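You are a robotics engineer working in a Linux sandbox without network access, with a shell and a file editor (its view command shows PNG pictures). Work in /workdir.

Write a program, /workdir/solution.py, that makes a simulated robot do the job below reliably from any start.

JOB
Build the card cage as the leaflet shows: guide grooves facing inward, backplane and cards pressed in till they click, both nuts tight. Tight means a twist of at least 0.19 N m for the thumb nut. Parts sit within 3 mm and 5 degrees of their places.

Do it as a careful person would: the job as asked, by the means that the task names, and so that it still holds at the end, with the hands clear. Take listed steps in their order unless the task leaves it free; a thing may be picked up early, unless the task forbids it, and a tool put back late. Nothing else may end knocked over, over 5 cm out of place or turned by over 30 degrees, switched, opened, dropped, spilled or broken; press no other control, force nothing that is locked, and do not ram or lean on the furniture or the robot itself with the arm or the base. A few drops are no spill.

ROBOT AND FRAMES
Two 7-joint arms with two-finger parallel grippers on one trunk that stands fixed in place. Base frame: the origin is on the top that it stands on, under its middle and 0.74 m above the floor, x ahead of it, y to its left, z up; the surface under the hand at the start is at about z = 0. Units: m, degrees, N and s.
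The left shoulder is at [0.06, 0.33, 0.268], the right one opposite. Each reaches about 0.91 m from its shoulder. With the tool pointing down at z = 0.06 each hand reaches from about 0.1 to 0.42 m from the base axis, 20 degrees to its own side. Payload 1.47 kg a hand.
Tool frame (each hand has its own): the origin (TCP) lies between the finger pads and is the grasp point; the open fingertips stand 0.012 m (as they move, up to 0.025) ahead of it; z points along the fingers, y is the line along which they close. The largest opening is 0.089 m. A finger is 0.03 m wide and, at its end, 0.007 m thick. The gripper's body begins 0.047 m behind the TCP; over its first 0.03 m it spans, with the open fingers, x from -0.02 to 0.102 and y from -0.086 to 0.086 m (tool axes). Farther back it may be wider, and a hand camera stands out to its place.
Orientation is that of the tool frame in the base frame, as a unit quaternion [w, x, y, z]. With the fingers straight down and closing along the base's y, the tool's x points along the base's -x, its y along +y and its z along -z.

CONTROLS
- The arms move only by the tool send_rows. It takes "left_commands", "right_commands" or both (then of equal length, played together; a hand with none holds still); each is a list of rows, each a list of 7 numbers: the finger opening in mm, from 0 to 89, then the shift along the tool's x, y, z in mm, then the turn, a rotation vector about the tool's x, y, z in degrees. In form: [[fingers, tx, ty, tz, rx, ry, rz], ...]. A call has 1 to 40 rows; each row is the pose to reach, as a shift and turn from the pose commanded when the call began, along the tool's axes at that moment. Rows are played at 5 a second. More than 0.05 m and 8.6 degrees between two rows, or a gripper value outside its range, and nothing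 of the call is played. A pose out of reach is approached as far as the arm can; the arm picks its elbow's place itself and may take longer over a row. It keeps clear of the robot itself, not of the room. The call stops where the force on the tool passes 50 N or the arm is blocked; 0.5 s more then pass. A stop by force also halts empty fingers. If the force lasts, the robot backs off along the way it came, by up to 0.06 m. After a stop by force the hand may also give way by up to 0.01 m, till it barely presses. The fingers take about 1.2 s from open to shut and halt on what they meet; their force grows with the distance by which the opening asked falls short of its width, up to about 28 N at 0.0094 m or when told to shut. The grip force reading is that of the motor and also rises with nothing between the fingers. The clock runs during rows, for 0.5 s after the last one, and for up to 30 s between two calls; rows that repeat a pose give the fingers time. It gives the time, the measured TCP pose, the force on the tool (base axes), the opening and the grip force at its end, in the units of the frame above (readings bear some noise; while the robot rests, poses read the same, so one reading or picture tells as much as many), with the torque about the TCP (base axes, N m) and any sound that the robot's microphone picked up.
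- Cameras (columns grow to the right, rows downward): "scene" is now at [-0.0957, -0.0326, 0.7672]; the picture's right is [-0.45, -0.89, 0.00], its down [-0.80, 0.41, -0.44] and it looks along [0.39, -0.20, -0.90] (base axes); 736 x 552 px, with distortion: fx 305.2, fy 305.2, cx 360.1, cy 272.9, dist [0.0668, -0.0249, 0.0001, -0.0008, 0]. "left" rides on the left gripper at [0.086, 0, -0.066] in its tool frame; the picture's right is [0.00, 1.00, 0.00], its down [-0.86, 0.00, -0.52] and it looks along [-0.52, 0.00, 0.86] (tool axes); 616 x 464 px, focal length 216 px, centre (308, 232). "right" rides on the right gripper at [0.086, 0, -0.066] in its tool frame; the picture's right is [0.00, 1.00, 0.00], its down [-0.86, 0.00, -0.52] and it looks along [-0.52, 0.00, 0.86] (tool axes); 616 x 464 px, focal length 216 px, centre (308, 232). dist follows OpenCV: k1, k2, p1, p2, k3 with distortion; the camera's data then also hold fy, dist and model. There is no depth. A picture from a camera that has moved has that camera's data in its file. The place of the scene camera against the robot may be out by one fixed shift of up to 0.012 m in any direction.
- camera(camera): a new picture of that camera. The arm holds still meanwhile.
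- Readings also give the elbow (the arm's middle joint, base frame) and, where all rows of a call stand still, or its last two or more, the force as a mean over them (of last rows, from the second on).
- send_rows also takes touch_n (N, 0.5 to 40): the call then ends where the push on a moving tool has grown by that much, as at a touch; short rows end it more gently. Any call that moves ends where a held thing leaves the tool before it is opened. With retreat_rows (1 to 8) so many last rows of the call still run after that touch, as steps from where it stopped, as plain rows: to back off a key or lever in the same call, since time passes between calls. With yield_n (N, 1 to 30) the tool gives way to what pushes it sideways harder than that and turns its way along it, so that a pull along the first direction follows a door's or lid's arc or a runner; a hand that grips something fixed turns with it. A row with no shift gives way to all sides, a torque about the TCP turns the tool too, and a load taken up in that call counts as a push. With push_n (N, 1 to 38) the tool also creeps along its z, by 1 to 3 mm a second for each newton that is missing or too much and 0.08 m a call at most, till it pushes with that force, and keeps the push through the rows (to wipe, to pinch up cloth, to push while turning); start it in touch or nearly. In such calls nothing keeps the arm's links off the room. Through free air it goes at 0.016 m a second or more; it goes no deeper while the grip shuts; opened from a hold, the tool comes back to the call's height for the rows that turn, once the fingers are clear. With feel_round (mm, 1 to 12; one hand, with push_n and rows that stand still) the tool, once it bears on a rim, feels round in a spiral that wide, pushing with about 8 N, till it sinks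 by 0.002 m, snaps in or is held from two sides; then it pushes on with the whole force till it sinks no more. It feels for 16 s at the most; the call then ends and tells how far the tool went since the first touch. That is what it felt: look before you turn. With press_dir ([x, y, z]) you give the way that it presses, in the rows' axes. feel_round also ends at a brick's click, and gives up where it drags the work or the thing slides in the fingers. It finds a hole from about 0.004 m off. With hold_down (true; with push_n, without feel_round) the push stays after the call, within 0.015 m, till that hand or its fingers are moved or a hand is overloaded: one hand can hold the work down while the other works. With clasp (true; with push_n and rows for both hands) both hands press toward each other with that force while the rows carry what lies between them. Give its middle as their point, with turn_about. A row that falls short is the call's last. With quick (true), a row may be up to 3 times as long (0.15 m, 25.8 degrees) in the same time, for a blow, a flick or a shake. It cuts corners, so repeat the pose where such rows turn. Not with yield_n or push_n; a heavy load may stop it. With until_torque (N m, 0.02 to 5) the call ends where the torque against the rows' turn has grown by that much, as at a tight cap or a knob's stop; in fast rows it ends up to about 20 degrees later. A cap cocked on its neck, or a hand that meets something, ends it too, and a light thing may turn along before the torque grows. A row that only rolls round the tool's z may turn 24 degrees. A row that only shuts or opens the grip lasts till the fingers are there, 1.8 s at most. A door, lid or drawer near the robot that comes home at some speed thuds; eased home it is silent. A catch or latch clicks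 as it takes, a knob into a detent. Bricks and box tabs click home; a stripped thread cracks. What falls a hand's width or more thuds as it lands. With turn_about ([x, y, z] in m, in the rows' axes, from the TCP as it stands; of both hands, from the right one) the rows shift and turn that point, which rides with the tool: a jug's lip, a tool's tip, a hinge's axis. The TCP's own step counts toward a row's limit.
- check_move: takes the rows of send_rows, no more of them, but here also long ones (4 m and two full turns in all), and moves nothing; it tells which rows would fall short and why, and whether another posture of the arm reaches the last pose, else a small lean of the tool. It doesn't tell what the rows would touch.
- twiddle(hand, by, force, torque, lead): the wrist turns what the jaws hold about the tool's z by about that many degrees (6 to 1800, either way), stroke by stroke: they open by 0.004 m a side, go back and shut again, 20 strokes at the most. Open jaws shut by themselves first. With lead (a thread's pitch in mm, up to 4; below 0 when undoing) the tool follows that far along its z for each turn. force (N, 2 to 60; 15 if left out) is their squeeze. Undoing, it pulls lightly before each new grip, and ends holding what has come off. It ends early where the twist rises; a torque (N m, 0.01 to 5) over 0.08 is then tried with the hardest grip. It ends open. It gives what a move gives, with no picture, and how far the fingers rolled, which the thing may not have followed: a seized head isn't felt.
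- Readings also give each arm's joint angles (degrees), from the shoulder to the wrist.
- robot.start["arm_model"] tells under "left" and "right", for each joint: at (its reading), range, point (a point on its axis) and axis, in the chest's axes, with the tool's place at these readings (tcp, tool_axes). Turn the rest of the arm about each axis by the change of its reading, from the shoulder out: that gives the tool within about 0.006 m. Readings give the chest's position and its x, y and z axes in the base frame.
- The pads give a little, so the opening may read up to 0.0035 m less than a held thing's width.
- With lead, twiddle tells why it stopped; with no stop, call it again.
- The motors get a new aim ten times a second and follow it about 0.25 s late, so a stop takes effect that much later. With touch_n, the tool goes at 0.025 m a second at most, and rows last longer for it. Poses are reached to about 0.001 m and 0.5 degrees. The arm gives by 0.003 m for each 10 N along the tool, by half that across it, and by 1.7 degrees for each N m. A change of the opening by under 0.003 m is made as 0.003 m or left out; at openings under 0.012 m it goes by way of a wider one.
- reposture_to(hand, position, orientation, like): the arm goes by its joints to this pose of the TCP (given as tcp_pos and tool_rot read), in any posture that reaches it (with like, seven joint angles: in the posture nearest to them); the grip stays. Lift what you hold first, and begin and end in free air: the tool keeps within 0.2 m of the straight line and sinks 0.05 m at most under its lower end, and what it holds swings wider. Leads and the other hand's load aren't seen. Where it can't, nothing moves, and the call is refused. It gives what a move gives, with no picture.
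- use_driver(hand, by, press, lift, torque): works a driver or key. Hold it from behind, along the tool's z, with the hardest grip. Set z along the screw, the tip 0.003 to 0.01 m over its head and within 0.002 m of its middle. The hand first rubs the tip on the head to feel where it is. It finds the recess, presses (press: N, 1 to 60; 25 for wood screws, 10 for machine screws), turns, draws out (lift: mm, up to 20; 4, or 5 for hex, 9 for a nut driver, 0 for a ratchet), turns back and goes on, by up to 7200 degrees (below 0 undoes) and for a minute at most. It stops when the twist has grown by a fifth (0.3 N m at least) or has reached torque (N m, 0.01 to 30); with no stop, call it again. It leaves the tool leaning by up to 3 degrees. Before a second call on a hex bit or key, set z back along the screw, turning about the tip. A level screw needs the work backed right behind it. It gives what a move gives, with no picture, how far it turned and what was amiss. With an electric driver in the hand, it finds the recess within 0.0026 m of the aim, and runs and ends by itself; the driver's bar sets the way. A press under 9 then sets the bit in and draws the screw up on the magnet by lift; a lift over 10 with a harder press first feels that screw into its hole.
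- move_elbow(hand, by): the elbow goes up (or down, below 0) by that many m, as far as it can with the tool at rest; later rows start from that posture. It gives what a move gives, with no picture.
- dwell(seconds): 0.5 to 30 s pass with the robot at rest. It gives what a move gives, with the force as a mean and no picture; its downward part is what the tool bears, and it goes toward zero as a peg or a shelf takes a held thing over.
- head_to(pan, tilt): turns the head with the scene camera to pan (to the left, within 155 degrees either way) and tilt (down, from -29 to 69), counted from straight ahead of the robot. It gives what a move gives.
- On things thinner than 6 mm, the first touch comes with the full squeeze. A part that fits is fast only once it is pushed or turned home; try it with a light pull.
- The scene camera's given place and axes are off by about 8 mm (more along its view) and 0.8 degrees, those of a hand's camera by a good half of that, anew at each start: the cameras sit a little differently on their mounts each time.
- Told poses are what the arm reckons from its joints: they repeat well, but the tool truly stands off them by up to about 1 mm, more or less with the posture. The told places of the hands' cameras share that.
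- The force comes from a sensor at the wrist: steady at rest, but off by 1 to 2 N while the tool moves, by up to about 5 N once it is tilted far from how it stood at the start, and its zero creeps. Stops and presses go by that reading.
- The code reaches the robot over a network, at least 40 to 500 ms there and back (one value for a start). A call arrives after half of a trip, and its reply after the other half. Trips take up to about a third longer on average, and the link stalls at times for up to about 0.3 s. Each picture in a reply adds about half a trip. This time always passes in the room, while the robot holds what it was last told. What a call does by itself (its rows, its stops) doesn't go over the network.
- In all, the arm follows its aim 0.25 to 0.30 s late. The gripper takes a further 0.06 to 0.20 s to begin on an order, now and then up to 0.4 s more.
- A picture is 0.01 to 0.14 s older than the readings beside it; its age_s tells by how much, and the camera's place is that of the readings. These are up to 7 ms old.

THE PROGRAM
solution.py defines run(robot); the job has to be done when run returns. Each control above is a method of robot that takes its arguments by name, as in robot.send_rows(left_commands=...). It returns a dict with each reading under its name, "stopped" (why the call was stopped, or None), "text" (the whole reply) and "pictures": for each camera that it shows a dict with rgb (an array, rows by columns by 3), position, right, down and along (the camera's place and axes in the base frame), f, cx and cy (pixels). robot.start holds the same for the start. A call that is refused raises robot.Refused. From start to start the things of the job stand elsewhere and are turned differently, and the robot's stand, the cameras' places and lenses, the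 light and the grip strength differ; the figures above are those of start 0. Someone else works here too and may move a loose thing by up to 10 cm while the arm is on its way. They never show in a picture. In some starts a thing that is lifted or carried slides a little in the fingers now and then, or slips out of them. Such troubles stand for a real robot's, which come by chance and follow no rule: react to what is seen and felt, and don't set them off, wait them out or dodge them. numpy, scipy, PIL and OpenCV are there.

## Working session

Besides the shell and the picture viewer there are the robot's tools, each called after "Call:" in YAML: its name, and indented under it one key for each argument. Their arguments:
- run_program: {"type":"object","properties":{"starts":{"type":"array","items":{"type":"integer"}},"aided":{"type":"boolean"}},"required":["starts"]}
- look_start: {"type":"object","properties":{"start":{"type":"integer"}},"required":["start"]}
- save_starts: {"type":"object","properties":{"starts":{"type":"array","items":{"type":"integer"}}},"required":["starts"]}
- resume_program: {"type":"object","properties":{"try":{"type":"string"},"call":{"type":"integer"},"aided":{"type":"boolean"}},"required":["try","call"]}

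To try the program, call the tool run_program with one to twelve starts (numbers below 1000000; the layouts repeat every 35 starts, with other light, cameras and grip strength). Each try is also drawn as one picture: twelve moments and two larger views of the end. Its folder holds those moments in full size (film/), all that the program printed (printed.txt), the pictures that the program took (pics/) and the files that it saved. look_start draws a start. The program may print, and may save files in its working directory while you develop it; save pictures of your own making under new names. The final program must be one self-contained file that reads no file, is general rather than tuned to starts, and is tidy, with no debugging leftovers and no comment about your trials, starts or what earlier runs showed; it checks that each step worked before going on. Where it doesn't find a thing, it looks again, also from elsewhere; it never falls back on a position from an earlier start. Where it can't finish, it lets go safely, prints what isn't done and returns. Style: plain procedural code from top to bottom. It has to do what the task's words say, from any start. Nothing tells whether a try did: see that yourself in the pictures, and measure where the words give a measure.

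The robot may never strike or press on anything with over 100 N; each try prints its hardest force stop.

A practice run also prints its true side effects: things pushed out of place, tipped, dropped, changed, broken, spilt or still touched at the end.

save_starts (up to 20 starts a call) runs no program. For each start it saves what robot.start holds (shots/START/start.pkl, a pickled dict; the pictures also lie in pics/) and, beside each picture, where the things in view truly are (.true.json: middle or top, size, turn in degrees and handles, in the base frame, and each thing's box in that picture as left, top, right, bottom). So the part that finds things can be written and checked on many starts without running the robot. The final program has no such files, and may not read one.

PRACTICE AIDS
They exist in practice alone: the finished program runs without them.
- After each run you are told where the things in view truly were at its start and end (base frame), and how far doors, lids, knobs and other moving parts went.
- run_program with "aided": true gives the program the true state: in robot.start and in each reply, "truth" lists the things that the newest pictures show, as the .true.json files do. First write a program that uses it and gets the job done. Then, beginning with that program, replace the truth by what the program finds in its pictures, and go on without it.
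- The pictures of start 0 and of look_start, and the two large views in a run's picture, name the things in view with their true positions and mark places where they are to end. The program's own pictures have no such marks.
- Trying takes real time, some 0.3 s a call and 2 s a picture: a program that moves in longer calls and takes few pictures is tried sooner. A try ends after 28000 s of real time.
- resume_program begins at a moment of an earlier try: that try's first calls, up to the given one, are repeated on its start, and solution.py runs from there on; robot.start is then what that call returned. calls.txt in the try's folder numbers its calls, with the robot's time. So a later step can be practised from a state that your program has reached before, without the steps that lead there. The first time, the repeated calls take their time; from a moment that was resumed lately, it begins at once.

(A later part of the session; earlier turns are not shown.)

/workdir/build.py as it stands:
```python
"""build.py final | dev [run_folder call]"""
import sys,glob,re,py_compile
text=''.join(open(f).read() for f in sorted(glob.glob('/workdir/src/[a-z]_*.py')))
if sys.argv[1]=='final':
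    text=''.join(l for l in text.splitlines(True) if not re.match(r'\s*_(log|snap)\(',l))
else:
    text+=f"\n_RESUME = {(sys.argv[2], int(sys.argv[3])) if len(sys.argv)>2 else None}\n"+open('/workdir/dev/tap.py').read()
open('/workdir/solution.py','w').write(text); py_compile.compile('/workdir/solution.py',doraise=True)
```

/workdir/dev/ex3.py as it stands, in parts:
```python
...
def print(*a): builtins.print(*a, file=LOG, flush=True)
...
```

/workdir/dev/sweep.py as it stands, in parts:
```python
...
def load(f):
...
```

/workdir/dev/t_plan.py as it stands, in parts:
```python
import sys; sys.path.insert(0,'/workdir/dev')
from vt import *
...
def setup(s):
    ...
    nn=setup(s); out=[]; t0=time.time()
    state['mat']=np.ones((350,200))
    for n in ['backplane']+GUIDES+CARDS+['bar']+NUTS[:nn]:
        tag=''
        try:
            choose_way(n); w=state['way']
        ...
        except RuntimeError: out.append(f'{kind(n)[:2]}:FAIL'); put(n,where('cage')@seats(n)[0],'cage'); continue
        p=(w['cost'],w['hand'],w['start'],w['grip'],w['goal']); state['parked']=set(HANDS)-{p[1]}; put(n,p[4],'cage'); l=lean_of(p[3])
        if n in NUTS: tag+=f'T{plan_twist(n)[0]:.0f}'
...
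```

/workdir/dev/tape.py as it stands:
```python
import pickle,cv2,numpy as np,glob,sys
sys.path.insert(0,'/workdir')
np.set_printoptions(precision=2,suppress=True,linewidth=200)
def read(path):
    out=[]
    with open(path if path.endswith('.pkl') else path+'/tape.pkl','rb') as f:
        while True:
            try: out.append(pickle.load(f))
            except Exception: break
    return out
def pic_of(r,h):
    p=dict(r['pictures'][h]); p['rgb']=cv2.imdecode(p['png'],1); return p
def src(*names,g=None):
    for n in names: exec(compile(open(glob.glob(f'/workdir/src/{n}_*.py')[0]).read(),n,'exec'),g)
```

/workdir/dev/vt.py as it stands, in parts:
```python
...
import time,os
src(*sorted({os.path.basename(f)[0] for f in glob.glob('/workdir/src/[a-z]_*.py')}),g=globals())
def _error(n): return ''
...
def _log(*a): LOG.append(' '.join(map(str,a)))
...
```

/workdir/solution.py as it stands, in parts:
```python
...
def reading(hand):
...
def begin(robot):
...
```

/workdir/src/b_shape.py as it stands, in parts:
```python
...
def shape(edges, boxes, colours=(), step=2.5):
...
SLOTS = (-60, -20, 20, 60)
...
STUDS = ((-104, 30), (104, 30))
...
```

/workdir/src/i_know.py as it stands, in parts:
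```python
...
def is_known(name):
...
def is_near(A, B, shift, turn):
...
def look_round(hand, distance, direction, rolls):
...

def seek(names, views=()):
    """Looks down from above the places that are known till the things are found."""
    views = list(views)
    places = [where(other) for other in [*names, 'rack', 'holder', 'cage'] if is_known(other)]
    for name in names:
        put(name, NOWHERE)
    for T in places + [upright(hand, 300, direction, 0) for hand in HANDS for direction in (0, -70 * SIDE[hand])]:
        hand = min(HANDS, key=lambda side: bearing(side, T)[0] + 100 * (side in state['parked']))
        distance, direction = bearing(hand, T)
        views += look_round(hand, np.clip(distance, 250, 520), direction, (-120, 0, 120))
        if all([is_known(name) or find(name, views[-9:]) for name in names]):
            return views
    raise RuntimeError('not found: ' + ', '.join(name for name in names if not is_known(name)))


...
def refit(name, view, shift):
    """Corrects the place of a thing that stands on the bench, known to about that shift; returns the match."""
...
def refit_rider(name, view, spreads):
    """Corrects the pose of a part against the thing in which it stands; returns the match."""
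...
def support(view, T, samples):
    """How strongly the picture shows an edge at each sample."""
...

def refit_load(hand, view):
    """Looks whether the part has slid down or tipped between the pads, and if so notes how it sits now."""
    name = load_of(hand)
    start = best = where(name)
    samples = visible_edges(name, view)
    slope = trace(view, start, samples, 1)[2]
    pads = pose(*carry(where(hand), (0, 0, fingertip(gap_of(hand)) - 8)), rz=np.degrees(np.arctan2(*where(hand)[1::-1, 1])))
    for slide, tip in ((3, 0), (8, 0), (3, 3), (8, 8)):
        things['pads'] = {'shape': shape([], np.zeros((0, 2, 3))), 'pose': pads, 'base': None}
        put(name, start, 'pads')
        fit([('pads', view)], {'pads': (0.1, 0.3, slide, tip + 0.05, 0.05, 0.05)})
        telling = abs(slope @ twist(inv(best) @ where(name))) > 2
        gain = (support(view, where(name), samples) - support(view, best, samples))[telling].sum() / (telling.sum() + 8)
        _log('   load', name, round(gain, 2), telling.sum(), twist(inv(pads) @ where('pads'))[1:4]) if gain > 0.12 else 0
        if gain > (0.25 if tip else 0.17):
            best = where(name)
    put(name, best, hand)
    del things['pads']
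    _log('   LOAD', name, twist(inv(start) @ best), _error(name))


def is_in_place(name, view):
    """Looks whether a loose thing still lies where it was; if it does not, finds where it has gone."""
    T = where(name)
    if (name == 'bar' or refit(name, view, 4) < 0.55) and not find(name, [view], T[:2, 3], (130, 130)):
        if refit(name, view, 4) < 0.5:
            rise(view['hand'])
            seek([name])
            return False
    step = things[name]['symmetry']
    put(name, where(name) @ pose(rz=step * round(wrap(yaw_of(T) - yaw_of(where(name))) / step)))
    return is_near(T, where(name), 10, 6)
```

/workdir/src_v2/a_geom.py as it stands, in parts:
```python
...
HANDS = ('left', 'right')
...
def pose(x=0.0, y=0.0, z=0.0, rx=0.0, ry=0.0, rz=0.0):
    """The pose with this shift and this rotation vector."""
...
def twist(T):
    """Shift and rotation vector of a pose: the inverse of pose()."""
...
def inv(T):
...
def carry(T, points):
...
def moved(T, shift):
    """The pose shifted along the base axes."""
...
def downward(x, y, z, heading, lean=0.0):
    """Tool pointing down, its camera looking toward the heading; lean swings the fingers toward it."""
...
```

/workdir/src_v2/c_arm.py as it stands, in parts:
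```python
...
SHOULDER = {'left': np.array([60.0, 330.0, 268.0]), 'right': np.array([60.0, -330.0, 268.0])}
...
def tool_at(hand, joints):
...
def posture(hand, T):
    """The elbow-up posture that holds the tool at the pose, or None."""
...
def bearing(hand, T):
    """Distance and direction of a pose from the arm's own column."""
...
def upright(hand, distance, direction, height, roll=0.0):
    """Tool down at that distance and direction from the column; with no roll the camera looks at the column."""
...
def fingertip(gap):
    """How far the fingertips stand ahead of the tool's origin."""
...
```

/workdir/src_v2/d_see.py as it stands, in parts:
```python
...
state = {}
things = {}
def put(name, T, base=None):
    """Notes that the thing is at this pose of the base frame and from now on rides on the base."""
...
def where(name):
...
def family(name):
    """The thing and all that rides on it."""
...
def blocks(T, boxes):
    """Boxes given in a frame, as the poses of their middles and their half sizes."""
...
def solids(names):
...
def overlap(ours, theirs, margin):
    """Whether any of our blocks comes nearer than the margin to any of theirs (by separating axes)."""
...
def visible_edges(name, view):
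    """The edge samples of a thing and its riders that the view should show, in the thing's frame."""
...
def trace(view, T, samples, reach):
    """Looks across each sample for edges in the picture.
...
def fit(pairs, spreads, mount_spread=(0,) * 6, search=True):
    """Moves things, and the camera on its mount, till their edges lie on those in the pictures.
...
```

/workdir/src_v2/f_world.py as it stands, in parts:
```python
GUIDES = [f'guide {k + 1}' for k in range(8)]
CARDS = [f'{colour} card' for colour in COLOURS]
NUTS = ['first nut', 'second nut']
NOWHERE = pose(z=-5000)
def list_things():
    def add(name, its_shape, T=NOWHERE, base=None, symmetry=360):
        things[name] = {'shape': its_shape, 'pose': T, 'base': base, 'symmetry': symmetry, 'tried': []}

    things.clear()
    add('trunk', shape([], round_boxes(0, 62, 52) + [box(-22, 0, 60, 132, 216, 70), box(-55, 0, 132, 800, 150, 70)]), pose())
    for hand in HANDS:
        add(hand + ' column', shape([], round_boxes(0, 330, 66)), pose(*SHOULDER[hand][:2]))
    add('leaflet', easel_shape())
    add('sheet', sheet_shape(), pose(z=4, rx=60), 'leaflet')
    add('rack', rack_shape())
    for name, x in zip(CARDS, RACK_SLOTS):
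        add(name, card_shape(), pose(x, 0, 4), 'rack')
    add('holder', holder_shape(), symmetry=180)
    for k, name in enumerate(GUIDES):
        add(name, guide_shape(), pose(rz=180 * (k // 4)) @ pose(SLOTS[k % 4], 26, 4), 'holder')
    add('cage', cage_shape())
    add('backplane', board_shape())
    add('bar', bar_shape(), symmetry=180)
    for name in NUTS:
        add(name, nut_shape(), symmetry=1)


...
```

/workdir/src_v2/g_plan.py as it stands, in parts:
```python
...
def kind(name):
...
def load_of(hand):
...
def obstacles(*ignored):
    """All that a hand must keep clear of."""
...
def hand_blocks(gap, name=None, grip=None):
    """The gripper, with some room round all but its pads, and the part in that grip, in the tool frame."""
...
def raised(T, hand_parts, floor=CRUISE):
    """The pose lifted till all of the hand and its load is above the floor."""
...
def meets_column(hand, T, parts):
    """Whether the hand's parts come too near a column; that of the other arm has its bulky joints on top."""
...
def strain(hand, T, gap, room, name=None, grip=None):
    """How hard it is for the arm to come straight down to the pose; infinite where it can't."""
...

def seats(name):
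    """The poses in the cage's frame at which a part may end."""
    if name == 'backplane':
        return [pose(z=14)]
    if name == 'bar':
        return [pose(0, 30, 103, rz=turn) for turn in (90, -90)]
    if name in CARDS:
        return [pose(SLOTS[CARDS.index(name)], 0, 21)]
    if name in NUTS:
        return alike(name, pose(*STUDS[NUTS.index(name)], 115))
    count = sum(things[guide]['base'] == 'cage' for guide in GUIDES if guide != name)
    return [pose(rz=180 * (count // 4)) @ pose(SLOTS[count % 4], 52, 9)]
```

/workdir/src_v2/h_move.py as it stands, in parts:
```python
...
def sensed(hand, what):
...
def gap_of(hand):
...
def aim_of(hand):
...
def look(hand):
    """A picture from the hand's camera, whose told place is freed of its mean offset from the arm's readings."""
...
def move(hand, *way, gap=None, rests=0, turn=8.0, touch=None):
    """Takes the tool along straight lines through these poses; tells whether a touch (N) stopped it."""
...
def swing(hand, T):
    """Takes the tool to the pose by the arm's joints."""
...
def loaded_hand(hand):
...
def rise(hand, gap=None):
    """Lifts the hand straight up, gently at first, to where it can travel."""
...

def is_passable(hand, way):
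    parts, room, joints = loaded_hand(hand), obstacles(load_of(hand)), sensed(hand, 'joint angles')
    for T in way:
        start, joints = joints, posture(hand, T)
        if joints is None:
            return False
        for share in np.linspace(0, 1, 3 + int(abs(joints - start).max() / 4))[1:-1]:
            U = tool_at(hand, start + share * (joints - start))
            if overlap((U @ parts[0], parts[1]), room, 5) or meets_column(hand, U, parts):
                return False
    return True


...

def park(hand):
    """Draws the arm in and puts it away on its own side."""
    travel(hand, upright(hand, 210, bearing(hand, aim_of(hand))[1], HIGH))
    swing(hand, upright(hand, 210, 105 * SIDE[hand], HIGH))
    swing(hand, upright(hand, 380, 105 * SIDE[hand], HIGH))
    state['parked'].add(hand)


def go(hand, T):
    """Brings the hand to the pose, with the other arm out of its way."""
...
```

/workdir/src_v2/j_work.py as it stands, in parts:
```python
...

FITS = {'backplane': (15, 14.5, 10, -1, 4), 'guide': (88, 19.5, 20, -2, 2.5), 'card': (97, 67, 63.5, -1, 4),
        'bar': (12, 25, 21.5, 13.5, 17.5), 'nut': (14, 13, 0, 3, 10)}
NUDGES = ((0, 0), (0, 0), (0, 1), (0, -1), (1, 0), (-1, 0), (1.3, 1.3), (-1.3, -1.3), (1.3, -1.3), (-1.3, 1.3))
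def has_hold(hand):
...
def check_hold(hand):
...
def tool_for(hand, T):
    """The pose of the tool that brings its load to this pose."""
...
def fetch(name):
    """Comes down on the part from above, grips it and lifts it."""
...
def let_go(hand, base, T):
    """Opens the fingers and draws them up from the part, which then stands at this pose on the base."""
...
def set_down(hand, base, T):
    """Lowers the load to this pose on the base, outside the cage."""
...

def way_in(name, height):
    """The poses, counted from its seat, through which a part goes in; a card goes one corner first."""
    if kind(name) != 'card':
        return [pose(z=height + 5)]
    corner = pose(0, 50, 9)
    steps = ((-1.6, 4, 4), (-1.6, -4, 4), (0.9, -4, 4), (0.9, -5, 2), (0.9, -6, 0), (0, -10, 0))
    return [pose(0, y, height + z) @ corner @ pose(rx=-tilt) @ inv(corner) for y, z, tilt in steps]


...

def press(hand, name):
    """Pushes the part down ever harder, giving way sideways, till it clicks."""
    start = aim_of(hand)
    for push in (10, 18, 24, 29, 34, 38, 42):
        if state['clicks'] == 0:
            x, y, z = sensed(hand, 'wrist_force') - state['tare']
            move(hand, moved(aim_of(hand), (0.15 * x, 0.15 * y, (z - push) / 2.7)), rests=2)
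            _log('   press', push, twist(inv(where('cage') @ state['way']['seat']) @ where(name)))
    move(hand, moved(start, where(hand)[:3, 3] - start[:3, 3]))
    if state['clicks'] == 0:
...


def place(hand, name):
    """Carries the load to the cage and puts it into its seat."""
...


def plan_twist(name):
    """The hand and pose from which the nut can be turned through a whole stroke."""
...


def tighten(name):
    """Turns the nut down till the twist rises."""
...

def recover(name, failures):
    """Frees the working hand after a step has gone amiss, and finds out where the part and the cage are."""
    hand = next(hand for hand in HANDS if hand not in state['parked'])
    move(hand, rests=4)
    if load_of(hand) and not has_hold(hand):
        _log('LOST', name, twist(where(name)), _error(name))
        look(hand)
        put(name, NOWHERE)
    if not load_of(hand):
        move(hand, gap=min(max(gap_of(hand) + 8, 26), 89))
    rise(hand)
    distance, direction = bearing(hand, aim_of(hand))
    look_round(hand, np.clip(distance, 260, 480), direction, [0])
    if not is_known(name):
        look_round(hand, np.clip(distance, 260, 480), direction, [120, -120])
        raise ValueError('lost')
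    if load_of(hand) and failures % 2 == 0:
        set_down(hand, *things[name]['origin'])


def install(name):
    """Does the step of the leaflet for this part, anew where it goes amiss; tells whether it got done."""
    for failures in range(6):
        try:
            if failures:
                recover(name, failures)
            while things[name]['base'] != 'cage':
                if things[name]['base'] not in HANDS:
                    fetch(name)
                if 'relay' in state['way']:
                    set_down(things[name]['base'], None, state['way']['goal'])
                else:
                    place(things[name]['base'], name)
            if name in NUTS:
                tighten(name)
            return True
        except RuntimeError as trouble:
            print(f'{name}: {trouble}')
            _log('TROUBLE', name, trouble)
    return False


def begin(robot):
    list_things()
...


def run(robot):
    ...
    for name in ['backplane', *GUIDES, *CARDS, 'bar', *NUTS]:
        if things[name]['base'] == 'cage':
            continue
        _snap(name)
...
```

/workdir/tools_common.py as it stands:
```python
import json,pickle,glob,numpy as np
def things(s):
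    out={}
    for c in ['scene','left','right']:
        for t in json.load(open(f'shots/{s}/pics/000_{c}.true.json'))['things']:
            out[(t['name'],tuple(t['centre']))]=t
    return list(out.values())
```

```bash
cd /workdir && python3 - <<'EOF'
import re
def sub(f,a,b,n=1):
    p='/workdir/src/'+f; s=open(p).read(); assert s.count(a)>=1,(f,a); open(p,'w').write(s.replace(a,b) if n==0 else s.replace(a,b,n))
def between(f,a,b,new):
    p='/workdir/src/'+f; s=open(p).read(); i=s.index(a); j=s.index(b,i) if b else len(s); open(p,'w').write(s[:i]+new+s[j:])

sub('f_world.py',"'symmetry': symmetry, 'tried': []}","'symmetry': symmetry, 'tried': [], 'seated': False}")
sub('f_world.py',"pose(SLOTS[k % 4], 26, 4), 'holder')","pose(SLOTS[k % 4], 26, 4.4), 'holder')")
sub('g_plan.py',"< 192:","< 200:")
between('h_move.py','def is_passable','def park','''def clashes(hand, way, limit):
    """At how many places the hand would come too near something on this way; counts no further than the limit."""
    parts, room, joints, count = loaded_hand(hand), obstacles(load_of(hand)), sensed(hand, 'joint angles'), 0
    for T in way:
        start, joints = joints, posture(hand, T)
        if joints is None:
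            return np.inf
        for share in np.linspace(0, 1, 3 + int(abs(joints - start).max() / 3))[1:-1]:
            U = tool_at(hand, start + share * (joints - start))
            count += overlap((U @ parts[0], parts[1]), room, 5) or meets_column(hand, U, parts)
            if count >= limit:
                return count
    return count


def travel(hand, T):
    """Brings the hand through free air to the pose: directly, or else by a way round."""
    start, chance = aim_of(hand), np.random.default_rng(0)
    if np.linalg.norm(twist(inv(start) @ T)) < 15:
        move(hand, T, rests=1)
        return
    ends = [bearing(hand, U)[1] for U in (start, T)]
    low, high = (230, min(ends) - 25, 260, -160), (480, max(ends) + 25, 420, 160)
    ways = [[T]] + [[moved(U, (0, 0, z)) for U in (start, T)] + [T] for z in (40, 90)]
    ways += [[upright(hand, *chance.uniform(low, high)) for _ in range(1 + k // 60)] + [T] for k in range(160)]
    fewest, best = np.inf, [T]
    for way in ways:
        count = clashes(hand, way, fewest)
        if count < fewest:
            fewest, best = count, way
        if count == 0:
            break
    _log('   way round', len(best), fewest) if len(best) > 1 or fewest else 0
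    for U in best:
        swing(hand, U)


''')
between('i_know.py','def refit_load','def is_in_place','''def refit_slide(name, view, pivot, guesses):
    """Tries whether the part has slid upright and tipped about the pivot's x, by about these (mm, degrees).

    Only a change that the picture clearly bears out is taken.
    """
    start = best = where(name)
    base, samples = things[name]['base'], visible_edges(name, view)
    slope = trace(view, start, samples, 1)[2]
    for slide, tip in guesses:
        things['pivot'] = {'shape': shape([], np.zeros((0, 2, 3))), 'pose': pivot, 'base': None}
        put(name, start, 'pivot')
        fit([('pivot', view)], {'pivot': (0.1, 0.3, slide, tip + 0.05, 0.05, 0.05)})
        telling = abs(slope @ twist(inv(best) @ where(name))) > 2
        gain = (support(view, where(name), samples) - support(view, best, samples))[telling].sum() / (telling.sum() + 8)
        if gain > (0.25 if tip else 0.17):
            best = where(name)
            _log('   SLID', name, round(gain, 2), telling.sum(), twist(inv(pivot) @ where('pivot'))[1:4], _error(name))
    put(name, best, base)
    del things['pivot']


def refit_load(hand, view):
    """Looks whether the part has slid down or tipped between the pads, and if so notes how it sits now."""
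    T = where(hand)
    pads = pose(*carry(T, (0, 0, fingertip(gap_of(hand)) - 8)), rz=np.degrees(np.arctan2(T[1, 1], T[0, 1])))
    refit_slide(load_of(hand), view, pads, ((3, 0), (8, 0), (3, 3), (8, 8)))
    _log('   load', _error(load_of(hand)))


''')
sub('i_know.py','''def seek(names, views=()):''','''def look_over(T, rolls=(-120, 0, 120)):
    """Pictures from above a place, with the hand that is nearest to it."""
    hand = min(HANDS, key=lambda side: bearing(side, T)[0] + 100 * (side in state['parked']))
    distance, direction = bearing(hand, T)
    return look_round(hand, np.clip(distance, 250, 520), direction, rolls)


def seek(names, views=()):''')
sub('i_know.py','''        hand = min(HANDS, key=lambda side: bearing(side, T)[0] + 100 * (side in state['parked']))
        distance, direction = bearing(hand, T)
        views += look_round(hand, np.clip(distance, 250, 520), direction, (-120, 0, 120))
''','''        views += look_over(T)
''')
p='/workdir/src/i_know.py'; s=open(p).read()
s+='''

def locate(name, places):
    """Finds a part that has got away: at one of the places (base, pose), or else anywhere on the bench."""
    for base, T in places:
        put(name, NOWHERE)
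        views = look_over(where(base) @ T)
        for view in views:
            refit(base, view, 3)
        results = []
        for spreads in ((1, 1, 1, 1, 1, 1), (2, 3, 4, 3, 2, 2), (3, 5, 10, 6, 3, 3)):
            things[name].update(base=base, pose=T)
            results.append((fit([(name, view) for view in views], {name: spreads}), things[name]['pose']))
            _log('   locate', name, base, round(results[-1][0], 2), twist(inv(T) @ things[name]['pose']), _error(name))
        match, things[name]['pose'] = max(results, key=lambda result: result[0] + 0.05 * (result is results[0]))
        if match > 0.5:
            return
    put(name, NOWHERE)
    if not things[name]['shape']['colours']:
        raise ValueError('lost')
    seek([name])
'''
open(p,'w').write(s)

sub('j_work.py','''FITS = {'backplane': (15, 14.5, 10, -1, 4), 'guide': (88, 19.5, 20, -2, 2.5), 'card': (97, 67, 63.5, -1, 4),
        'bar': (12, 25, 21.5, 13.5, 17.5), 'nut': (14, 13, 0, 3, 10)}''','''FITS = {'backplane': (15, 14.5, 10, -1, 4), 'guide': (88, 19.5, 20, -2.5, 8), 'card': (97, 67, 63.5, -1, 9),
        'bar': (12, 25, 21.5, 13.5, 17.5), 'nut': (14, 13, 0, 3, 10)}''')
between('j_work.py','def way_in','def press','''def way_in(hand, name, goal):
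    """The tool's poses by which its load goes in; a card goes one corner first, leaning as suits the arm."""
    _, entry, _, depth, _ = FITS[kind(name)]
    if kind(name) != 'card':
        return [tool_for(hand, goal @ pose(z=z)) for z in (entry + 5, depth)]
    steps = ((-1.6, 5, 5), (-1.6, -3, 5), (0.9, -3, 5), (0.9, -4, 2.5), (0.9, -6, 0), (0, -10, 0), (0, depth - entry, 0))
    ways = [[tool_for(hand, goal @ pose(0, side * (50 + y), entry + 9 + z, -side * tilt) @ pose(0, -50 * side, -9))
             for y, z, tilt in steps] for side in (1, -1)]
    return min(ways, key=lambda way: strain(hand, way[1], 13, obstacles(name)))


def let_in(hand, name, seat):
    """Lines the part up over its seat and lets it down, trying a little to the sides where it catches."""
    _, entry, caught, depth, inside = FITS[kind(name)]
    for nudge in NUDGES:
        move(hand, tool_for(hand, where('cage') @ seat @ pose(z=entry + 11)), rests=2)
        view = look(hand)
        if refit('cage', view, 1.5) < 0.45 and refit('cage', view, 5) < 0.5:
            raise RuntimeError('the cage is not where it was')
        check_hold(hand)
        refit_load(hand, view)
        state['tare'] = sensed(hand, 'wrist_force')
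        goal = where('cage') @ seat @ pose(*nudge)
        move(hand, *way_in(hand, name, goal), touch=3.5)
        for push in (6, 9):
            height = (inv(goal) @ where(name))[2, 3]
            if depth + 5 < height < caught:
                _log('   push on', name, twist(inv(goal) @ where(name)))
                move(hand, moved(aim_of(hand), (0, 0, depth - height)), touch=push)
        _log('   let in', name, nudge, twist(inv(goal) @ where(name)))
        if (inv(goal) @ where(name))[2, 3] < inside:
            return
        move(hand, moved(aim_of(hand), (0, 0, 4)))
    raise RuntimeError(f'the {name} does not go in')


''')
between('j_work.py','def place','def plan_twist','''def is_seated(name, view):
    """Whether the picture shows the part at its pose in the cage, and no higher."""
    T = things[name]['pose']
    refit('cage', view, 1.5)
    refit_slide(name, view, where(name), ((3, 0), (8, 0)))
    match = refit_rider(name, view, (1, 1, 1, 0.7, 0.7, 0.7))
    found, things[name]['pose'] = things[name]['pose'], T
    return match > 0.33 and is_near(T, found, 3.5, 4)


def place(hand, name):
    """Carries the load to the cage and puts it into its seat."""
    seat = state['way']['seat']
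    for _ in range(4):
        go(hand, raised(tool_for(hand, where('cage') @ seat), loaded_hand(hand)))
        check_hold(hand)
        view = look(hand)
        if is_in_place('cage', view):
            break
    refit_load(hand, view)
    move(hand, raised(tool_for(hand, where('cage') @ seat), loaded_hand(hand)))
    state['clicks'] = 0
    let_in(hand, name, seat)
    if kind(name) in ('backplane', 'card'):
        press(hand, name)
    let_go(hand, 'cage', seat @ pose(z=6.5 * (name in NUTS)))
    things[name]['seated'] = is_seated(name, look(hand)) or state['clicks'] > 0
    rise(hand)
    if not things[name]['seated']:
        raise RuntimeError(f'the {name} is not seen in its seat')


''')
between('j_work.py','def recover','def begin','''def recover(name, failures):
    """Frees the working hand after a step has gone amiss, and finds out where the part is."""
    hand = next(hand for hand in HANDS if hand not in state['parked'])
    move(hand, rests=4)
    if load_of(hand) and has_hold(hand):
        rise(hand)
        look_over(where('cage'), [0]) if False else None
        if failures % 2 == 0:
            set_down(hand, *things[name]['origin'])
        return
    places = [(things[name]['base'], things[name]['pose'])]
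    if load_of(hand) or not is_known(name):
        _log('LOST', name, twist(where(name)))
        places = [things[name]['origin'], ('cage', state['way']['seat'] @ pose(z=6.5 * (name in NUTS)))]
        put(name, NOWHERE)
    move(hand, gap=min(max(gap_of(hand) + 8, 26), 89))
    rise(hand)
    if not things[name]['seated']:
        locate(name, [place for place in places if place[0]])


def install(name):
    """Does the step of the leaflet for this part, anew where it goes amiss; tells whether it got done."""
    for failures in range(7):
        try:
            if failures:
                recover(name, failures)
            while not things[name]['seated']:
                if things[name]['base'] not in HANDS:
                    fetch(name)
                if 'relay' in state['way']:
                    set_down(things[name]['base'], None, state['way']['goal'])
                else:
                    place(things[name]['base'], name)
            if name in NUTS:
                tighten(name)
            return True
        except RuntimeError as trouble:
            print(f'{name}: {trouble}')
            _log('TROUBLE', name, trouble)
    return False


''')
sub('j_work.py',"        look_over(where('cage'), [0]) if False else None\n","")
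sub('j_work.py',"        if things[name]['base'] == 'cage':\n            continue","        if things[name]['seated']:\n            continue")
EOF
sed -i "s/put(n,p\[4\],'cage');/put(n,p[4],'cage'); things[n]['seated']=True;/" dev/t_plan.py
export OMP_NUM_THREADS=1; python3 dev/t_plan.py $(seq 0 17) > /tmp/p0 & OMP_NUM_THREADS=1 python3 dev/t_plan.py $(seq 18 34) > /tmp/p1; wait; cat /tmp/p0 /tmp/p1 | cut -c1-210
```

```text
0 ba:l gu:l l l l r r r r+10[35] ca:r r r r ba:r nu:T12r+10[28] T3r 3s
1 ba:l gu:l l l l l l l l ca:l l l l ba:l nu:T14l-55[77] 1s
2 ba:r+10[51] gu:ry+20[49] r+20[36] r+20[38] r-55[108] r r r r ca:r r r r ba:r@-40[37] nu:T11r T14r 3s
3 ba:l gu:l l l l l l l l ca:r r r r ba:r+10 nu:T3r 1s
4 ba:l+10[32] gu:l l l l l l l l ca:l l l l ba:l@-40 nu:T3l-10 2s
5 ba:l gu:l[32] l+10 l+10 l l l l l ca:l l l l ba:l nu:T11l 2s
6 ba:l-10[27] gu:r r r r r r r r ca:r r r r ba:r nu:T4r 2s
7 ba:l gu:l l l l l l l l ca:l l l l ba:r nu:T4r 2s
8 ba:l gu:l r r r r r r r ca:r r r r ba:r nu:T4r-20[44] T3r 3s
9 ba:l gu:l l l l l l l l ca:l l l l ba:l@-41+10[33] nu:T3l 2s
10 ba:l+10[47] gu:l l l l l l l l ca:r r r r ba:r+30[44] nu:T10l 2s
11 ba:l+10 gu:l l l l ly l l l ca:r r r r ba:r+30[45] nu:T3r 2s
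12 ba:l gu:l l l l l l l l ca:r r r r ba:r nu:T3r+20[33] 2s
13 ba:l+20[36] gu:l l l l[25] l l l l ca:l l l l ba:l nu:T3l T14l[28] 3s
14 ba:l+10 gu:l-10[25] l l l l l l l+10[32] ca:l l l l ba:l nu:Tinfl T3l 3s
15 ba:l+20[39] gu:l l l l l+10[27] l l l ca:l l l l ba:l@-85+20[67] nu:T3l+20 T9l+10 4s
16 ba:l gu:l l l ly+10[29] l l l r ca:r r r r ba:r nu:T3r 2s
17 ba:l gu:l[30] l l l l l l l ca:l l l l ba:l+20[35] nu:Tinfl+10[27] T3l 3s
18 ba:l-10[25] gu:l l l l l l l l ca:l l l l ba:l@40[26] nu:T3l 1s
19 ba:r gu:r[31] l l l r r r r+10 ca:r r r r ba:r nu:Tinfr+10[34] 1s
20 ba:l gu:l l l l l l l l ca:l l r r ba:r-10 nu:T3r+10 1s
21 ba:l+10[25] gu:l l l l l l l l ca:l l l l ba:l nu:T6l-10 2s
22 ba:l+10[46] gu:l l l l l l l l ca:l l l l ba:l nu:T3l 1s
23 ba:l-10[29] gu:l l l l l l l l ca:r r r r ba:l@40[29] nu:T3r T3r+20[34] 3s
24 ba:l gu:l l l l l l l l ca:l l l l ba:l nu:T15l 2s
25 ba:l+20[34] gu:l l l l l l l l ca:r r r r ba:r+10 nu:T4r 1s
26 ba:l gu:r[35] r r r r r r r ca:r r r r ba:r nu:Tinfr[29] 2s
27 ba:l gu:l l l l l l l l ca:l l l l ba:l+20[34] nu:T3l 1s
28 ba:l+10[31] gu:l l l l l+10[25] l l l ca:l l l l ba:l nu:T3l 2s
29 ba:l+10 gu:l l l l l l l l ca:l l l l ba:r@-82[77] nu:T3l 2s
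30 ba:l+10[34] gu:r r r r r r r r ca:r r r r ba:r nu:T3r T3r 3s
31 ba:r+10[32] gu:r r r r r r r r ca:r r r r ba:r nu:T3r T3r-20[42] 3s
32 ba:l gu:l l l l l l l l ca:l l l l ba:l nu:T3l 2s
33 ba:l gu:l l l l l l l l ca:l l l l ba:l+30[32] nu:T3l+10 2s
34 ba:l gu:l-10 l l l l l l r+10[32] ca:r r r r ba:r nu:T15r 2s
```

```bash
cd /workdir && cat > /tmp/t6.py <<'EOF'
import sys; sys.path.insert(0,'/workdir/dev')
from t_plan import *
for s in range(35):
    setup(s)
    for n in ['backplane']+GUIDES+CARDS+['bar']: put(n,where('cage')@seats(n)[0],'cage')
    for n in NUTS:
        put(n,where('cage')@seats(n)[0]@pose(z=6.5),'cage'); room=obstacles(n); x,y,z=where(n)[:3,3]
        d={h:bearing(h,where(n))[0] for h in HANDS}
        if min(d.values())>225: continue
        out=[]
        for h in HANDS:
            line=''
            for roll in range(-180,180,15):
                T=downward(x,y,z+3+fingertip(25),bearing(h,where(n))[1]+180-roll); g=hand_blocks(39)
                line+='j' if posture(h,T) is None else 'c' if meets_column(h,T,g) else 'o' if overlap((T@g[0],g[1]),room,0.8) else '.' if strain(h,T,39,room)<np.inf else 'u'
            out.append(f'{h[0]} {d[h]:.0f} {line}')
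        print(s,n[0],*out)
EOF
python3 /tmp/t6.py; grep -h -A3 "TROUBLE" runs/015_start17/log.txt | head -8 | cut -c1-250; grep -h -B3 -m1 "TROUBLE" runs/015_start17/log.txt | cut -c1-420
```

```text
0 f l 526 cccccccccccccccccccccccc r 181 .c.....................c
1 f l 153 ccc...................cc r 636 cccccccccccccccccccccccc
2 f l 807 jjjjjjjjjjjjjjjjjjjjjjjj r 184 ........................
2 s l 608 cccccccccccccccccccccccc r 160 ccc...................cc
5 f l 191 ........................ r 585 cccccccccccccccccccccccc
7 f l 211 ........................ r 548 ......ccccc.............
10 f l 198 ........................ r 519 cccccccccccccccccccccccc
13 s l 159 ccc...................cc r 668 cccccccccccccccccccccccc
14 f l 125 ccccccccccc...cccccccccc r 712 jjjjjjjjjjjjjjjjjjjjjjjj
15 s l 202 ........................ r 473 ........cccccc..........
16 s l 566 cccccccccccccccccccccccc r 135 cccccccccc.....ccccccccc
17 f l 141 cccccccccc.....ccccccccc r 586 cccccccccccccccccccccccc
19 f l 619 cccccccccccccccccccccccc r 119 cccccccccccc.ccccccccccc
24 f l 147 ccc...................cc r 657 cccccccccccccccccccccccc
26 f l 627 cccccccccccccccccccccccc r 132 cccccccccc.....ccccccccc
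29 s l 188 ........................ r 615 cccccccccccccccccccccccc
32 s l 180 .c.....................c r 579 cccccccccccccccccccccccc
33 s l 214 ........................ r 636 ....ccccc...............
34 f l 528 cccccccccccccccccccccccc r 151 ccc...................cc
TROUBLE red card the right arm does not reach
  [219] 320s send r  p=[212.3 216.9 202.6] F=[0.3, 0.0, -0.2] M=[0.0, 0.04, 0.0] g=12.9  
  [220] 321s send r  p=[212.  216.6 218.5] F=[0.3, -0.1, -0.4] M=[0.02, 0.04, 0.0] g=12.9  right hand out of reach, approached as far as the arm can: row 3 (row 3: the arm would meet the other arm; short by 0.011 m and 0.0 degrees)
TROUBLE red card the right arm does not reach
  [221] 323s send r  p=[212.  216.6 218.3] F=[0.2, -0.1, -0.5] M=[0.01, 0.04, 0.0] g=12.9  
  [222] 324s send r  p=[212.  216.6 218.3] F=[0.0, -0.1, -0.3] M=[0.02, 0.01, 0.0] g=12.9  right hand out of reach, approached as far as the arm can: row 1 (row 1: the arm would meet the other arm; short by 0.004 m and 0.0 degrees)
TROUBLE red card the right arm does not reach
  [223] 325s send r  p=[212.  216.6 218.3] F=[0.1, -0.1, -0.7] M=[0.02, 0.02, 0.0] g=12.9  
   load red card 0.74 [ 0.2   0.11 -0.5   0.17  0.39  0.11] TRUE-EST [0.3 3.  2.8] yaw 0.2 tilt 1
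   load red card 0.72 [0.04 0.04 0.03 0.11 0.01 0.08] TRUE-EST [0.3 3.5 3.4] yaw 0.2 tilt 1
  [218] 318s send r {'touch_n': 3.5} p=[212.3 216.9 202.4] F=[0.0, 0.1, -0.1] M=[-0.01, 0.01, 0.0] g=12.9  right hand out of reach, approached as far as the arm can: row 2 (row 2: the arm would meet the other arm; short by 0.004 m and 0.0 degrees)
TROUBLE red card the right arm does not reach
```

```bash
cd /workdir && cat dev/probe3.py | head -60; grep -v '^  \[' runs/014_start9/log.txt | cut -c1-200 | head -40
```

```text
def survey():
    pass
def run(robot):
    import pickle
    begin(robot); out = []
    h = 'left'
    go(h, upright(h, 400, -37, 330))
    def chk(tag, P):
        A = reading(h)
        try: r = robot.check_move(left_commands=[[28.0, *map(float, twist(inv(A) @ T))] for T in P])['text']
        except robot.Refused as e: r = str(e)
        out.append((tag, P, r)); pickle.dump(out, open('probe.pkl', 'wb'))
    for roll in (0, -100, 100):
        swing(h, upright(h, 400, -50, 330, roll)); move(h, gap=38, rests=5)
        for r in (260, 330, 400, 480, 570, 650):
            for z in (28, 175, 330):
                chk((roll, r, z), [upright(h, r, -55 - k, z, roll) for k in range(40)])
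    def tr(tag, T):
        try: swing(h, T); _log('OK', tag, sensed(h, 'joint angles'))
        except RuntimeError as e: _log('NO', tag, e)
    for roll in (107.5, -107.5, 0):
        for b in (-77.4, -75, -72):
            tr('home', upright(h, 400, -35, 180, 56))
            tr((roll, b), upright(h, 571.8, b, 175, roll))
OK home [ 33.8  -9.9   1.1 136.1   0.1  53.7  55.9]
NO (107.5, -77.4) reposture_to was refused: it found no way there; nothing moved
OK home [ 33.9  -9.9   1.2 136.1   0.   53.7  56. ]
OK (107.5, -75.0) [ 74.   22.    1.1  97.   -0.5  60.9 108. ]
OK home [ 33.9  -9.8   0.8 135.8   0.2  54.   55.9]
OK (107.5, -72.0) [ 71.2  21.9   1.   97.1  -0.5  60.9 107.9]
OK home [ 35.9  -9.8  -0.6 135.9  -0.4  53.9  56.6]
NO (-107.5, -77.4) reposture_to was refused: it found no way there; nothing moved
OK home [ 35.8 -10.   -0.6 136.   -0.4  53.9  56.5]
OK (-107.5, -75.0) [  73.4   22.3    1.8   96.5   -0.7   61.4 -107. ]
OK home [ 33.8 -10.    1.  136.    0.4  53.9  55.7]
OK (-107.5, -72.0) [  69.4   22.2    3.2   96.8   -1.5   61.2 -106.6]
OK home [ 33.9 -10.    1.1 136.    0.3  53.9  55.6]
NO (0.0, -77.4) reposture_to was refused: it found no way there; nothing moved
OK home [ 33.9  -9.9   1.  136.    0.3  53.9  55.6]
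OK (0.0, -75.0) [73.4 21.8  1.7 97.3 -0.7 60.7  0.5]
OK home [ 34.3 -10.    0.7 136.    0.3  53.9  55.6]
OK (0.0, -72.0) [70.7 22.2  1.7 96.8 -0.8 61.   0.7]
cpu 1.09677238
```

```bash
cd /workdir && cat > dev/probe4.py <<'EOF'


def survey():
    pass
def run(robot):
    import pickle
    begin(robot); out = []
    h = 'left'
    go(h, upright(h, 300, -37, 330))
    def chk(tag, P):
        A = reading(h)
        try: r = robot.check_move(left_commands=[[39.0, *map(float, twist(inv(A) @ T))] for T in P])['text']
        except robot.Refused as e: r = str(e)
        out.append((tag, P, r)); pickle.dump(out, open('probe.pkl', 'wb'))
    for roll in (-150, -120, -90, -60, -30, 0, 30, 60, 90, 120, 150):
        swing(h, upright(h, 230, -37, 300, roll)); move(h, gap=39, rests=5)
        for z in (28, 150, 200):
            chk(('in', roll, z), [upright(h, 230 - 5 * k, -37, z, roll) for k in range(28)])
        for lean in (10, 20, 30):
            def leaned(r):
                T = upright(h, r, -37, 150, roll); F = pose(*T[:3, 3], rz=-37)
                return F @ pose(ry=lean) @ inv(F) @ T
            chk(('lean', roll, lean), [leaned(230 - 5 * k) for k in range(32)])
EOF
cat src/[a-z]_*.py dev/probe4.py > solution.py && echo "_RESUME=None" >> solution.py && cat dev/tap.py >> solution.py && python3 -m py_compile solution.py
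```

```text
(no output)
```

Call:
run_program:
  starts: [14]
  aided: true

```text
start 14: the program ran to its end; ended at 69 s after 94 calls; force stops 0; side effects: none; picture: runs/016_start14/film.png
truly, at the start (base frame, m): cage chassis middle [0.28, 0.337, 0.064], turned -3.0 degrees; card guide middle [0.349, 0.655, 0.048], turned 90.0 degrees; card guide middle [0.349, 0.615, 0.048], turned 90.0 degrees; card guide middle [0.349, 0.575, 0.048], turned 90.0 degrees; card guide middle [0.349, 0.535, 0.048], turned 90.0 degrees; card guide middle [0.401, 0.655, 0.048], turned -90.0 degrees; card guide middle [0.401, 0.615, 0.048], turned -90.0 degrees; card guide middle [0.401, 0.575, 0.048], turned -90.0 degrees; card guide middle [0.401, 0.535, 0.048], turned -90.0 degrees; hold-down bar middle [0.176, 0.132, 0.006], turned -118.0 degrees; backplane middle [0.124, 0.523, 0.008], turned 141.0 degrees; red card middle [0.345, 0.078, 0.053], turned -90.0 degrees; green card middle [0.345, 0.166, 0.053], turned -90.0 degrees; blue card middle [0.345, 0.034, 0.053], turned -90.0 degrees; yellow card middle [0.345, 0.122, 0.053], turned -90.0 degrees; thumb nut middle [0.272, -0.09, 0.007], turned -48.0 degrees
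truly, at the end (base frame, m): cage chassis middle [0.28, 0.337, 0.064], turned -3.0 degrees; card guide middle [0.349, 0.655, 0.048], turned 90.0 degrees; card guide middle [0.349, 0.615, 0.048], turned 90.0 degrees; card guide middle [0.349, 0.575, 0.048], turned 90.0 degrees; card guide middle [0.349, 0.535, 0.048], turned 90.0 degrees; card guide middle [0.401, 0.655, 0.048], turned -90.0 degrees; card guide middle [0.401, 0.615, 0.048], turned -90.0 degrees; card guide middle [0.401, 0.575, 0.048], turned -90.0 degrees; card guide middle [0.401, 0.535, 0.048], turned -90.0 degrees; hold-down bar middle [0.176, 0.132, 0.006], turned -118.0 degrees; backplane middle [0.124, 0.523, 0.008], turned 141.0 degrees; red card middle [0.345, 0.078, 0.053], turned -90.0 degrees; green card middle [0.345, 0.166, 0.053], turned -90.0 degrees; blue card middle [0.345, 0.034, 0.053], turned -90.0 degrees; yellow card middle [0.345, 0.122, 0.053], turned -90.0 degrees; thumb nut middle [0.272, -0.09, 0.007], turned -48.0 degrees
```

```bash
cd /workdir && python3 - <<'EOF'
import pickle,re
out=pickle.load(open('runs/016_start14/probe.pkl','rb'))
print(out[0][2][:600])
R={}
for tag,P,r in out:
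    m=re.search(r'rows? (\d+)',r)
    why=re.search(r'row \d+: ([^;]*)',r)
    R[tag]=(230-5*(int(m.group(1))-2) if m else 0, why.group(1)[-14:] if why else '')
for k,vs in (('in',(28,150,200)),('lean',(10,20,30))):
    for v in vs: print(k,v,[R[k,roll,v][0] for roll in range(-150,151,30)],{R[k,roll,v][1] for roll in range(-150,151,30)})
EOF
```

```text
left hand would fall short: row 12, 13, 14, 15, 16, 17, 18, 19, 20, 21, 22, 23, 24, 25, 26, 27, 28 (row 12: the arm would meet the robot's body; short by 0.005 m and 0.0 degrees; no clear posture reaches the last pose from here)
in 28 [180, 180, 180, 180, 180, 180, 180, 180, 180, 180, 195] {"e robot's body", ' the shoulder)'}
in 150 [145, 125, 140, 125, 120, 125, 120, 125, 140, 125, 145] {"e robot's body"}
in 200 [140, 130, 135, 125, 125, 125, 115, 130, 135, 125, 150] {"e robot's body"}
lean 10 [125, 110, 130, 115, 110, 105, 100, 105, 130, 115, 135] {"e robot's body"}
lean 20 [110, 105, 115, 105, 95, 90, 100, 105, 115, 105, 120] {"e robot's body"}
lean 30 [110, 105, 105, 105, 100, 95, 105, 105, 105, 105, 100] {"e robot's body"}
```

```bash
cd /workdir && python3 - <<'EOF'
import sys; sys.path.insert(0,'/workdir/dev')
from vt import *
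out=pickle.load(open('runs/016_start14/probe.pkl','rb'))
g=hand_blocks(39); R={}
for tag,P,r in out:
    ok=[posture('left',T) is not None and not meets_column('left',T,g) for T in P]
    R[tag]=230-5*(ok.index(False)-1) if False in ok else 0
for k,vs in (('in',(28,150,200)),('lean',(10,20,30))):
    for v in vs: print(k,v,[R[k,roll,v] for roll in range(-150,151,30)])
EOF
```

```text
in 28 [195, 195, 195, 195, 195, 195, 195, 195, 195, 195, 195]
in 150 [175, 145, 145, 145, 135, 115, 135, 145, 145, 145, 175]
in 200 [175, 145, 145, 145, 135, 115, 135, 145, 145, 145, 175]
lean 10 [165, 135, 135, 135, 125, 110, 125, 135, 135, 135, 165]
lean 20 [155, 125, 125, 125, 115, 100, 115, 125, 125, 125, 155]
lean 30 [140, 115, 115, 115, 105, 95, 105, 115, 115, 115, 140]
```

```bash
cd /workdir && cat > dev/ed.py <<'EOF'
def sub(f,a,b,n=1):
    p='/workdir/src/'+f; s=open(p).read(); assert s.count(a)>=1,(f,a); open(p,'w').write(s.replace(a,b) if n==0 else s.replace(a,b,n))
def between(f,a,b,new):
    p='/workdir/src/'+f; s=open(p).read(); i=s.index(a); j=s.index(b,i) if b else len(s); open(p,'w').write(s[:i]+new+s[j:])
def append(f,new):
    open('/workdir/src/'+f,'a').write(new)
EOF
python3 - <<'EOF'
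import sys; sys.path.insert(0,'/workdir/dev')
from ed import *
sub('g_plan.py',"if side != hand and np.linalg.norm(wrist[:2] - SHOULDER[side][:2]) < 200:","if np.linalg.norm(wrist[:2] - SHOULDER[side][:2]) < (130 if side == hand else 200):")
sub('g_plan.py','''def seats(name):''','''def plan_shift():
    """How to slide the chassis so far off the arms' columns that a hand can turn the nuts: hand, grip and shift.

    Returns None if there is no need or no way.
    """
    T, others, choices = where('cage'), solids(name for name in things if name not in family('cage')), []
    grips = [downward(x, y, 17 + fingertip(18), turn) for x in SLOTS[1:3] for y in (-52, 52) for turn in (0, 180)]
    for length in range(0, 43, 3):
        for direction in np.radians(range(0, 360, 15)):
            shift = length * np.array([np.cos(direction), np.sin(direction), 0])
            goal = moved(T, shift)
            if min(bearing(hand, goal @ pose(*stud))[0] for hand in HANDS for stud in STUDS) < 150 + 5 * (length > 0):
                continue
            if length == 0:
                return None
            if not overlap(blocks(goal, things['cage']['shape']['boxes']), others, 6):
                choices += [(strain(hand, T @ grip, 32, obstacles()) + strain(hand, goal @ grip, 32, obstacles('cage'))
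                             + 6 * (hand in state['parked']), hand, grip, shift) for hand in HANDS for grip in grips]
        if any(choice[0] < np.inf for choice in choices):
            return min(choices, key=lambda choice: choice[0])[1:]
    return None


def seats(name):''')
sub('j_work.py','''def plan_twist(name):''','''def make_room():
    """Slides the empty chassis a little, by one of its sockets, if a stud stands too near an arm's column."""
    for _ in range(3):
        if (way := plan_shift()) is None:
            return
        hand, grip, shift = way
        _log('SHIFT', hand, twist(grip), shift)
        go(hand, raised(where('cage') @ grip, hand_blocks(32)))
        if not is_in_place('cage', look(hand)):
            continue
        move(hand, moved(where('cage') @ grip, (0, 0, 120)), gap=32, rests=2)
        T = where('cage') @ grip
        if refit('cage', look(hand), 3) > 0.5 and not move(hand, moved(T, (0, 0, 20)), where('cage') @ grip, touch=5):
            move(hand, gap=0)
            move(hand, moved(aim_of(hand), shift), touch=25)
            put('cage', moved(where('cage'), (where(hand) - T)[:3, 3] * (1, 1, 0)))
            move(hand, gap=32)
        rise(hand)
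        is_in_place('cage', look(hand))


def plan_twist(name):''')
sub('j_work.py',"""    begin(robot)
    for name""","""    begin(robot)
    if not things['backplane']['seated']:
        make_room()
    for name""")
s=open('/workdir/dev/t_plan.py').read()
s=s.replace("    state['mat']=np.ones((350,200))\n","    state['mat']=np.ones((350,200))\n    w=plan_shift()\n    if w: put('cage',moved(where('cage'),w[2])); out.append(f'SHIFT {w[0]} {w[2].round(0)}')\n")
open('/workdir/dev/t_plan.py','w').write(s)
EOF
export OMP_NUM_THREADS=1; python3 dev/t_plan.py 1 2 13 14 16 17 > /tmp/p0 & OMP_NUM_THREADS=1 python3 dev/t_plan.py 19 24 26 34 0 32 > /tmp/p1; wait; cat /tmp/p0 /tmp/p1 | cut -c1-210
```

```text
1 ba:l gu:l l l l l l l l ca:l l l l ba:l nu:T14l-55[77] 2s
2 ba:r+10[51] gu:ry+20[49] r+20[36] r+20[38] r-55[108] r r r r ca:r r r r ba:r@-40[37] nu:T11r T14r 4s
13 ba:l+20[36] gu:l l l l[25] l l l l ca:l l l l ba:l nu:T3l T14l[28] 4s
14 SHIFT left [29.  8.  0.] ba:l+10 gu:l l l l l l l l ca:l l l l ba:l nu:T14l T3l 3s
16 SHIFT left [15. 15.  0.] ba:l gu:l l l r r r r r ca:r r r r ba:r nu:T3r 2s
17 SHIFT left [13. -8.  0.] ba:l gu:l l l l l l l l ca:r r r r ba:l+20[39] nu:T14l+10[25] T3l 3s
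19 SHIFT right [28. 28.  0.] ba:r gu:l l l l r r r r ca:r r r r ba:r nu:T14r+10[30] 3s
24 SHIFT left [9. 0. 0.] ba:l gu:l l l l l l l l ca:l l l l ba:l nu:T14l 2s
26 SHIFT left [21. 12.  0.] ba:l gu:r r r r r r r r ca:r r r r ba:r nu:T14r 3s
34 ba:l gu:l-10 l l l l l l r+10[32] ca:r r r r ba:r nu:T15r 2s
0 ba:l gu:l l l l r r r r+10[35] ca:r r r r ba:r nu:T12r+10[28] T3r 3s
32 ba:l gu:l l l l l l l l ca:l l l l ba:l nu:T3l 2s
```

```bash
cd /workdir && python3 build.py dev
```

```text
(no output)
```

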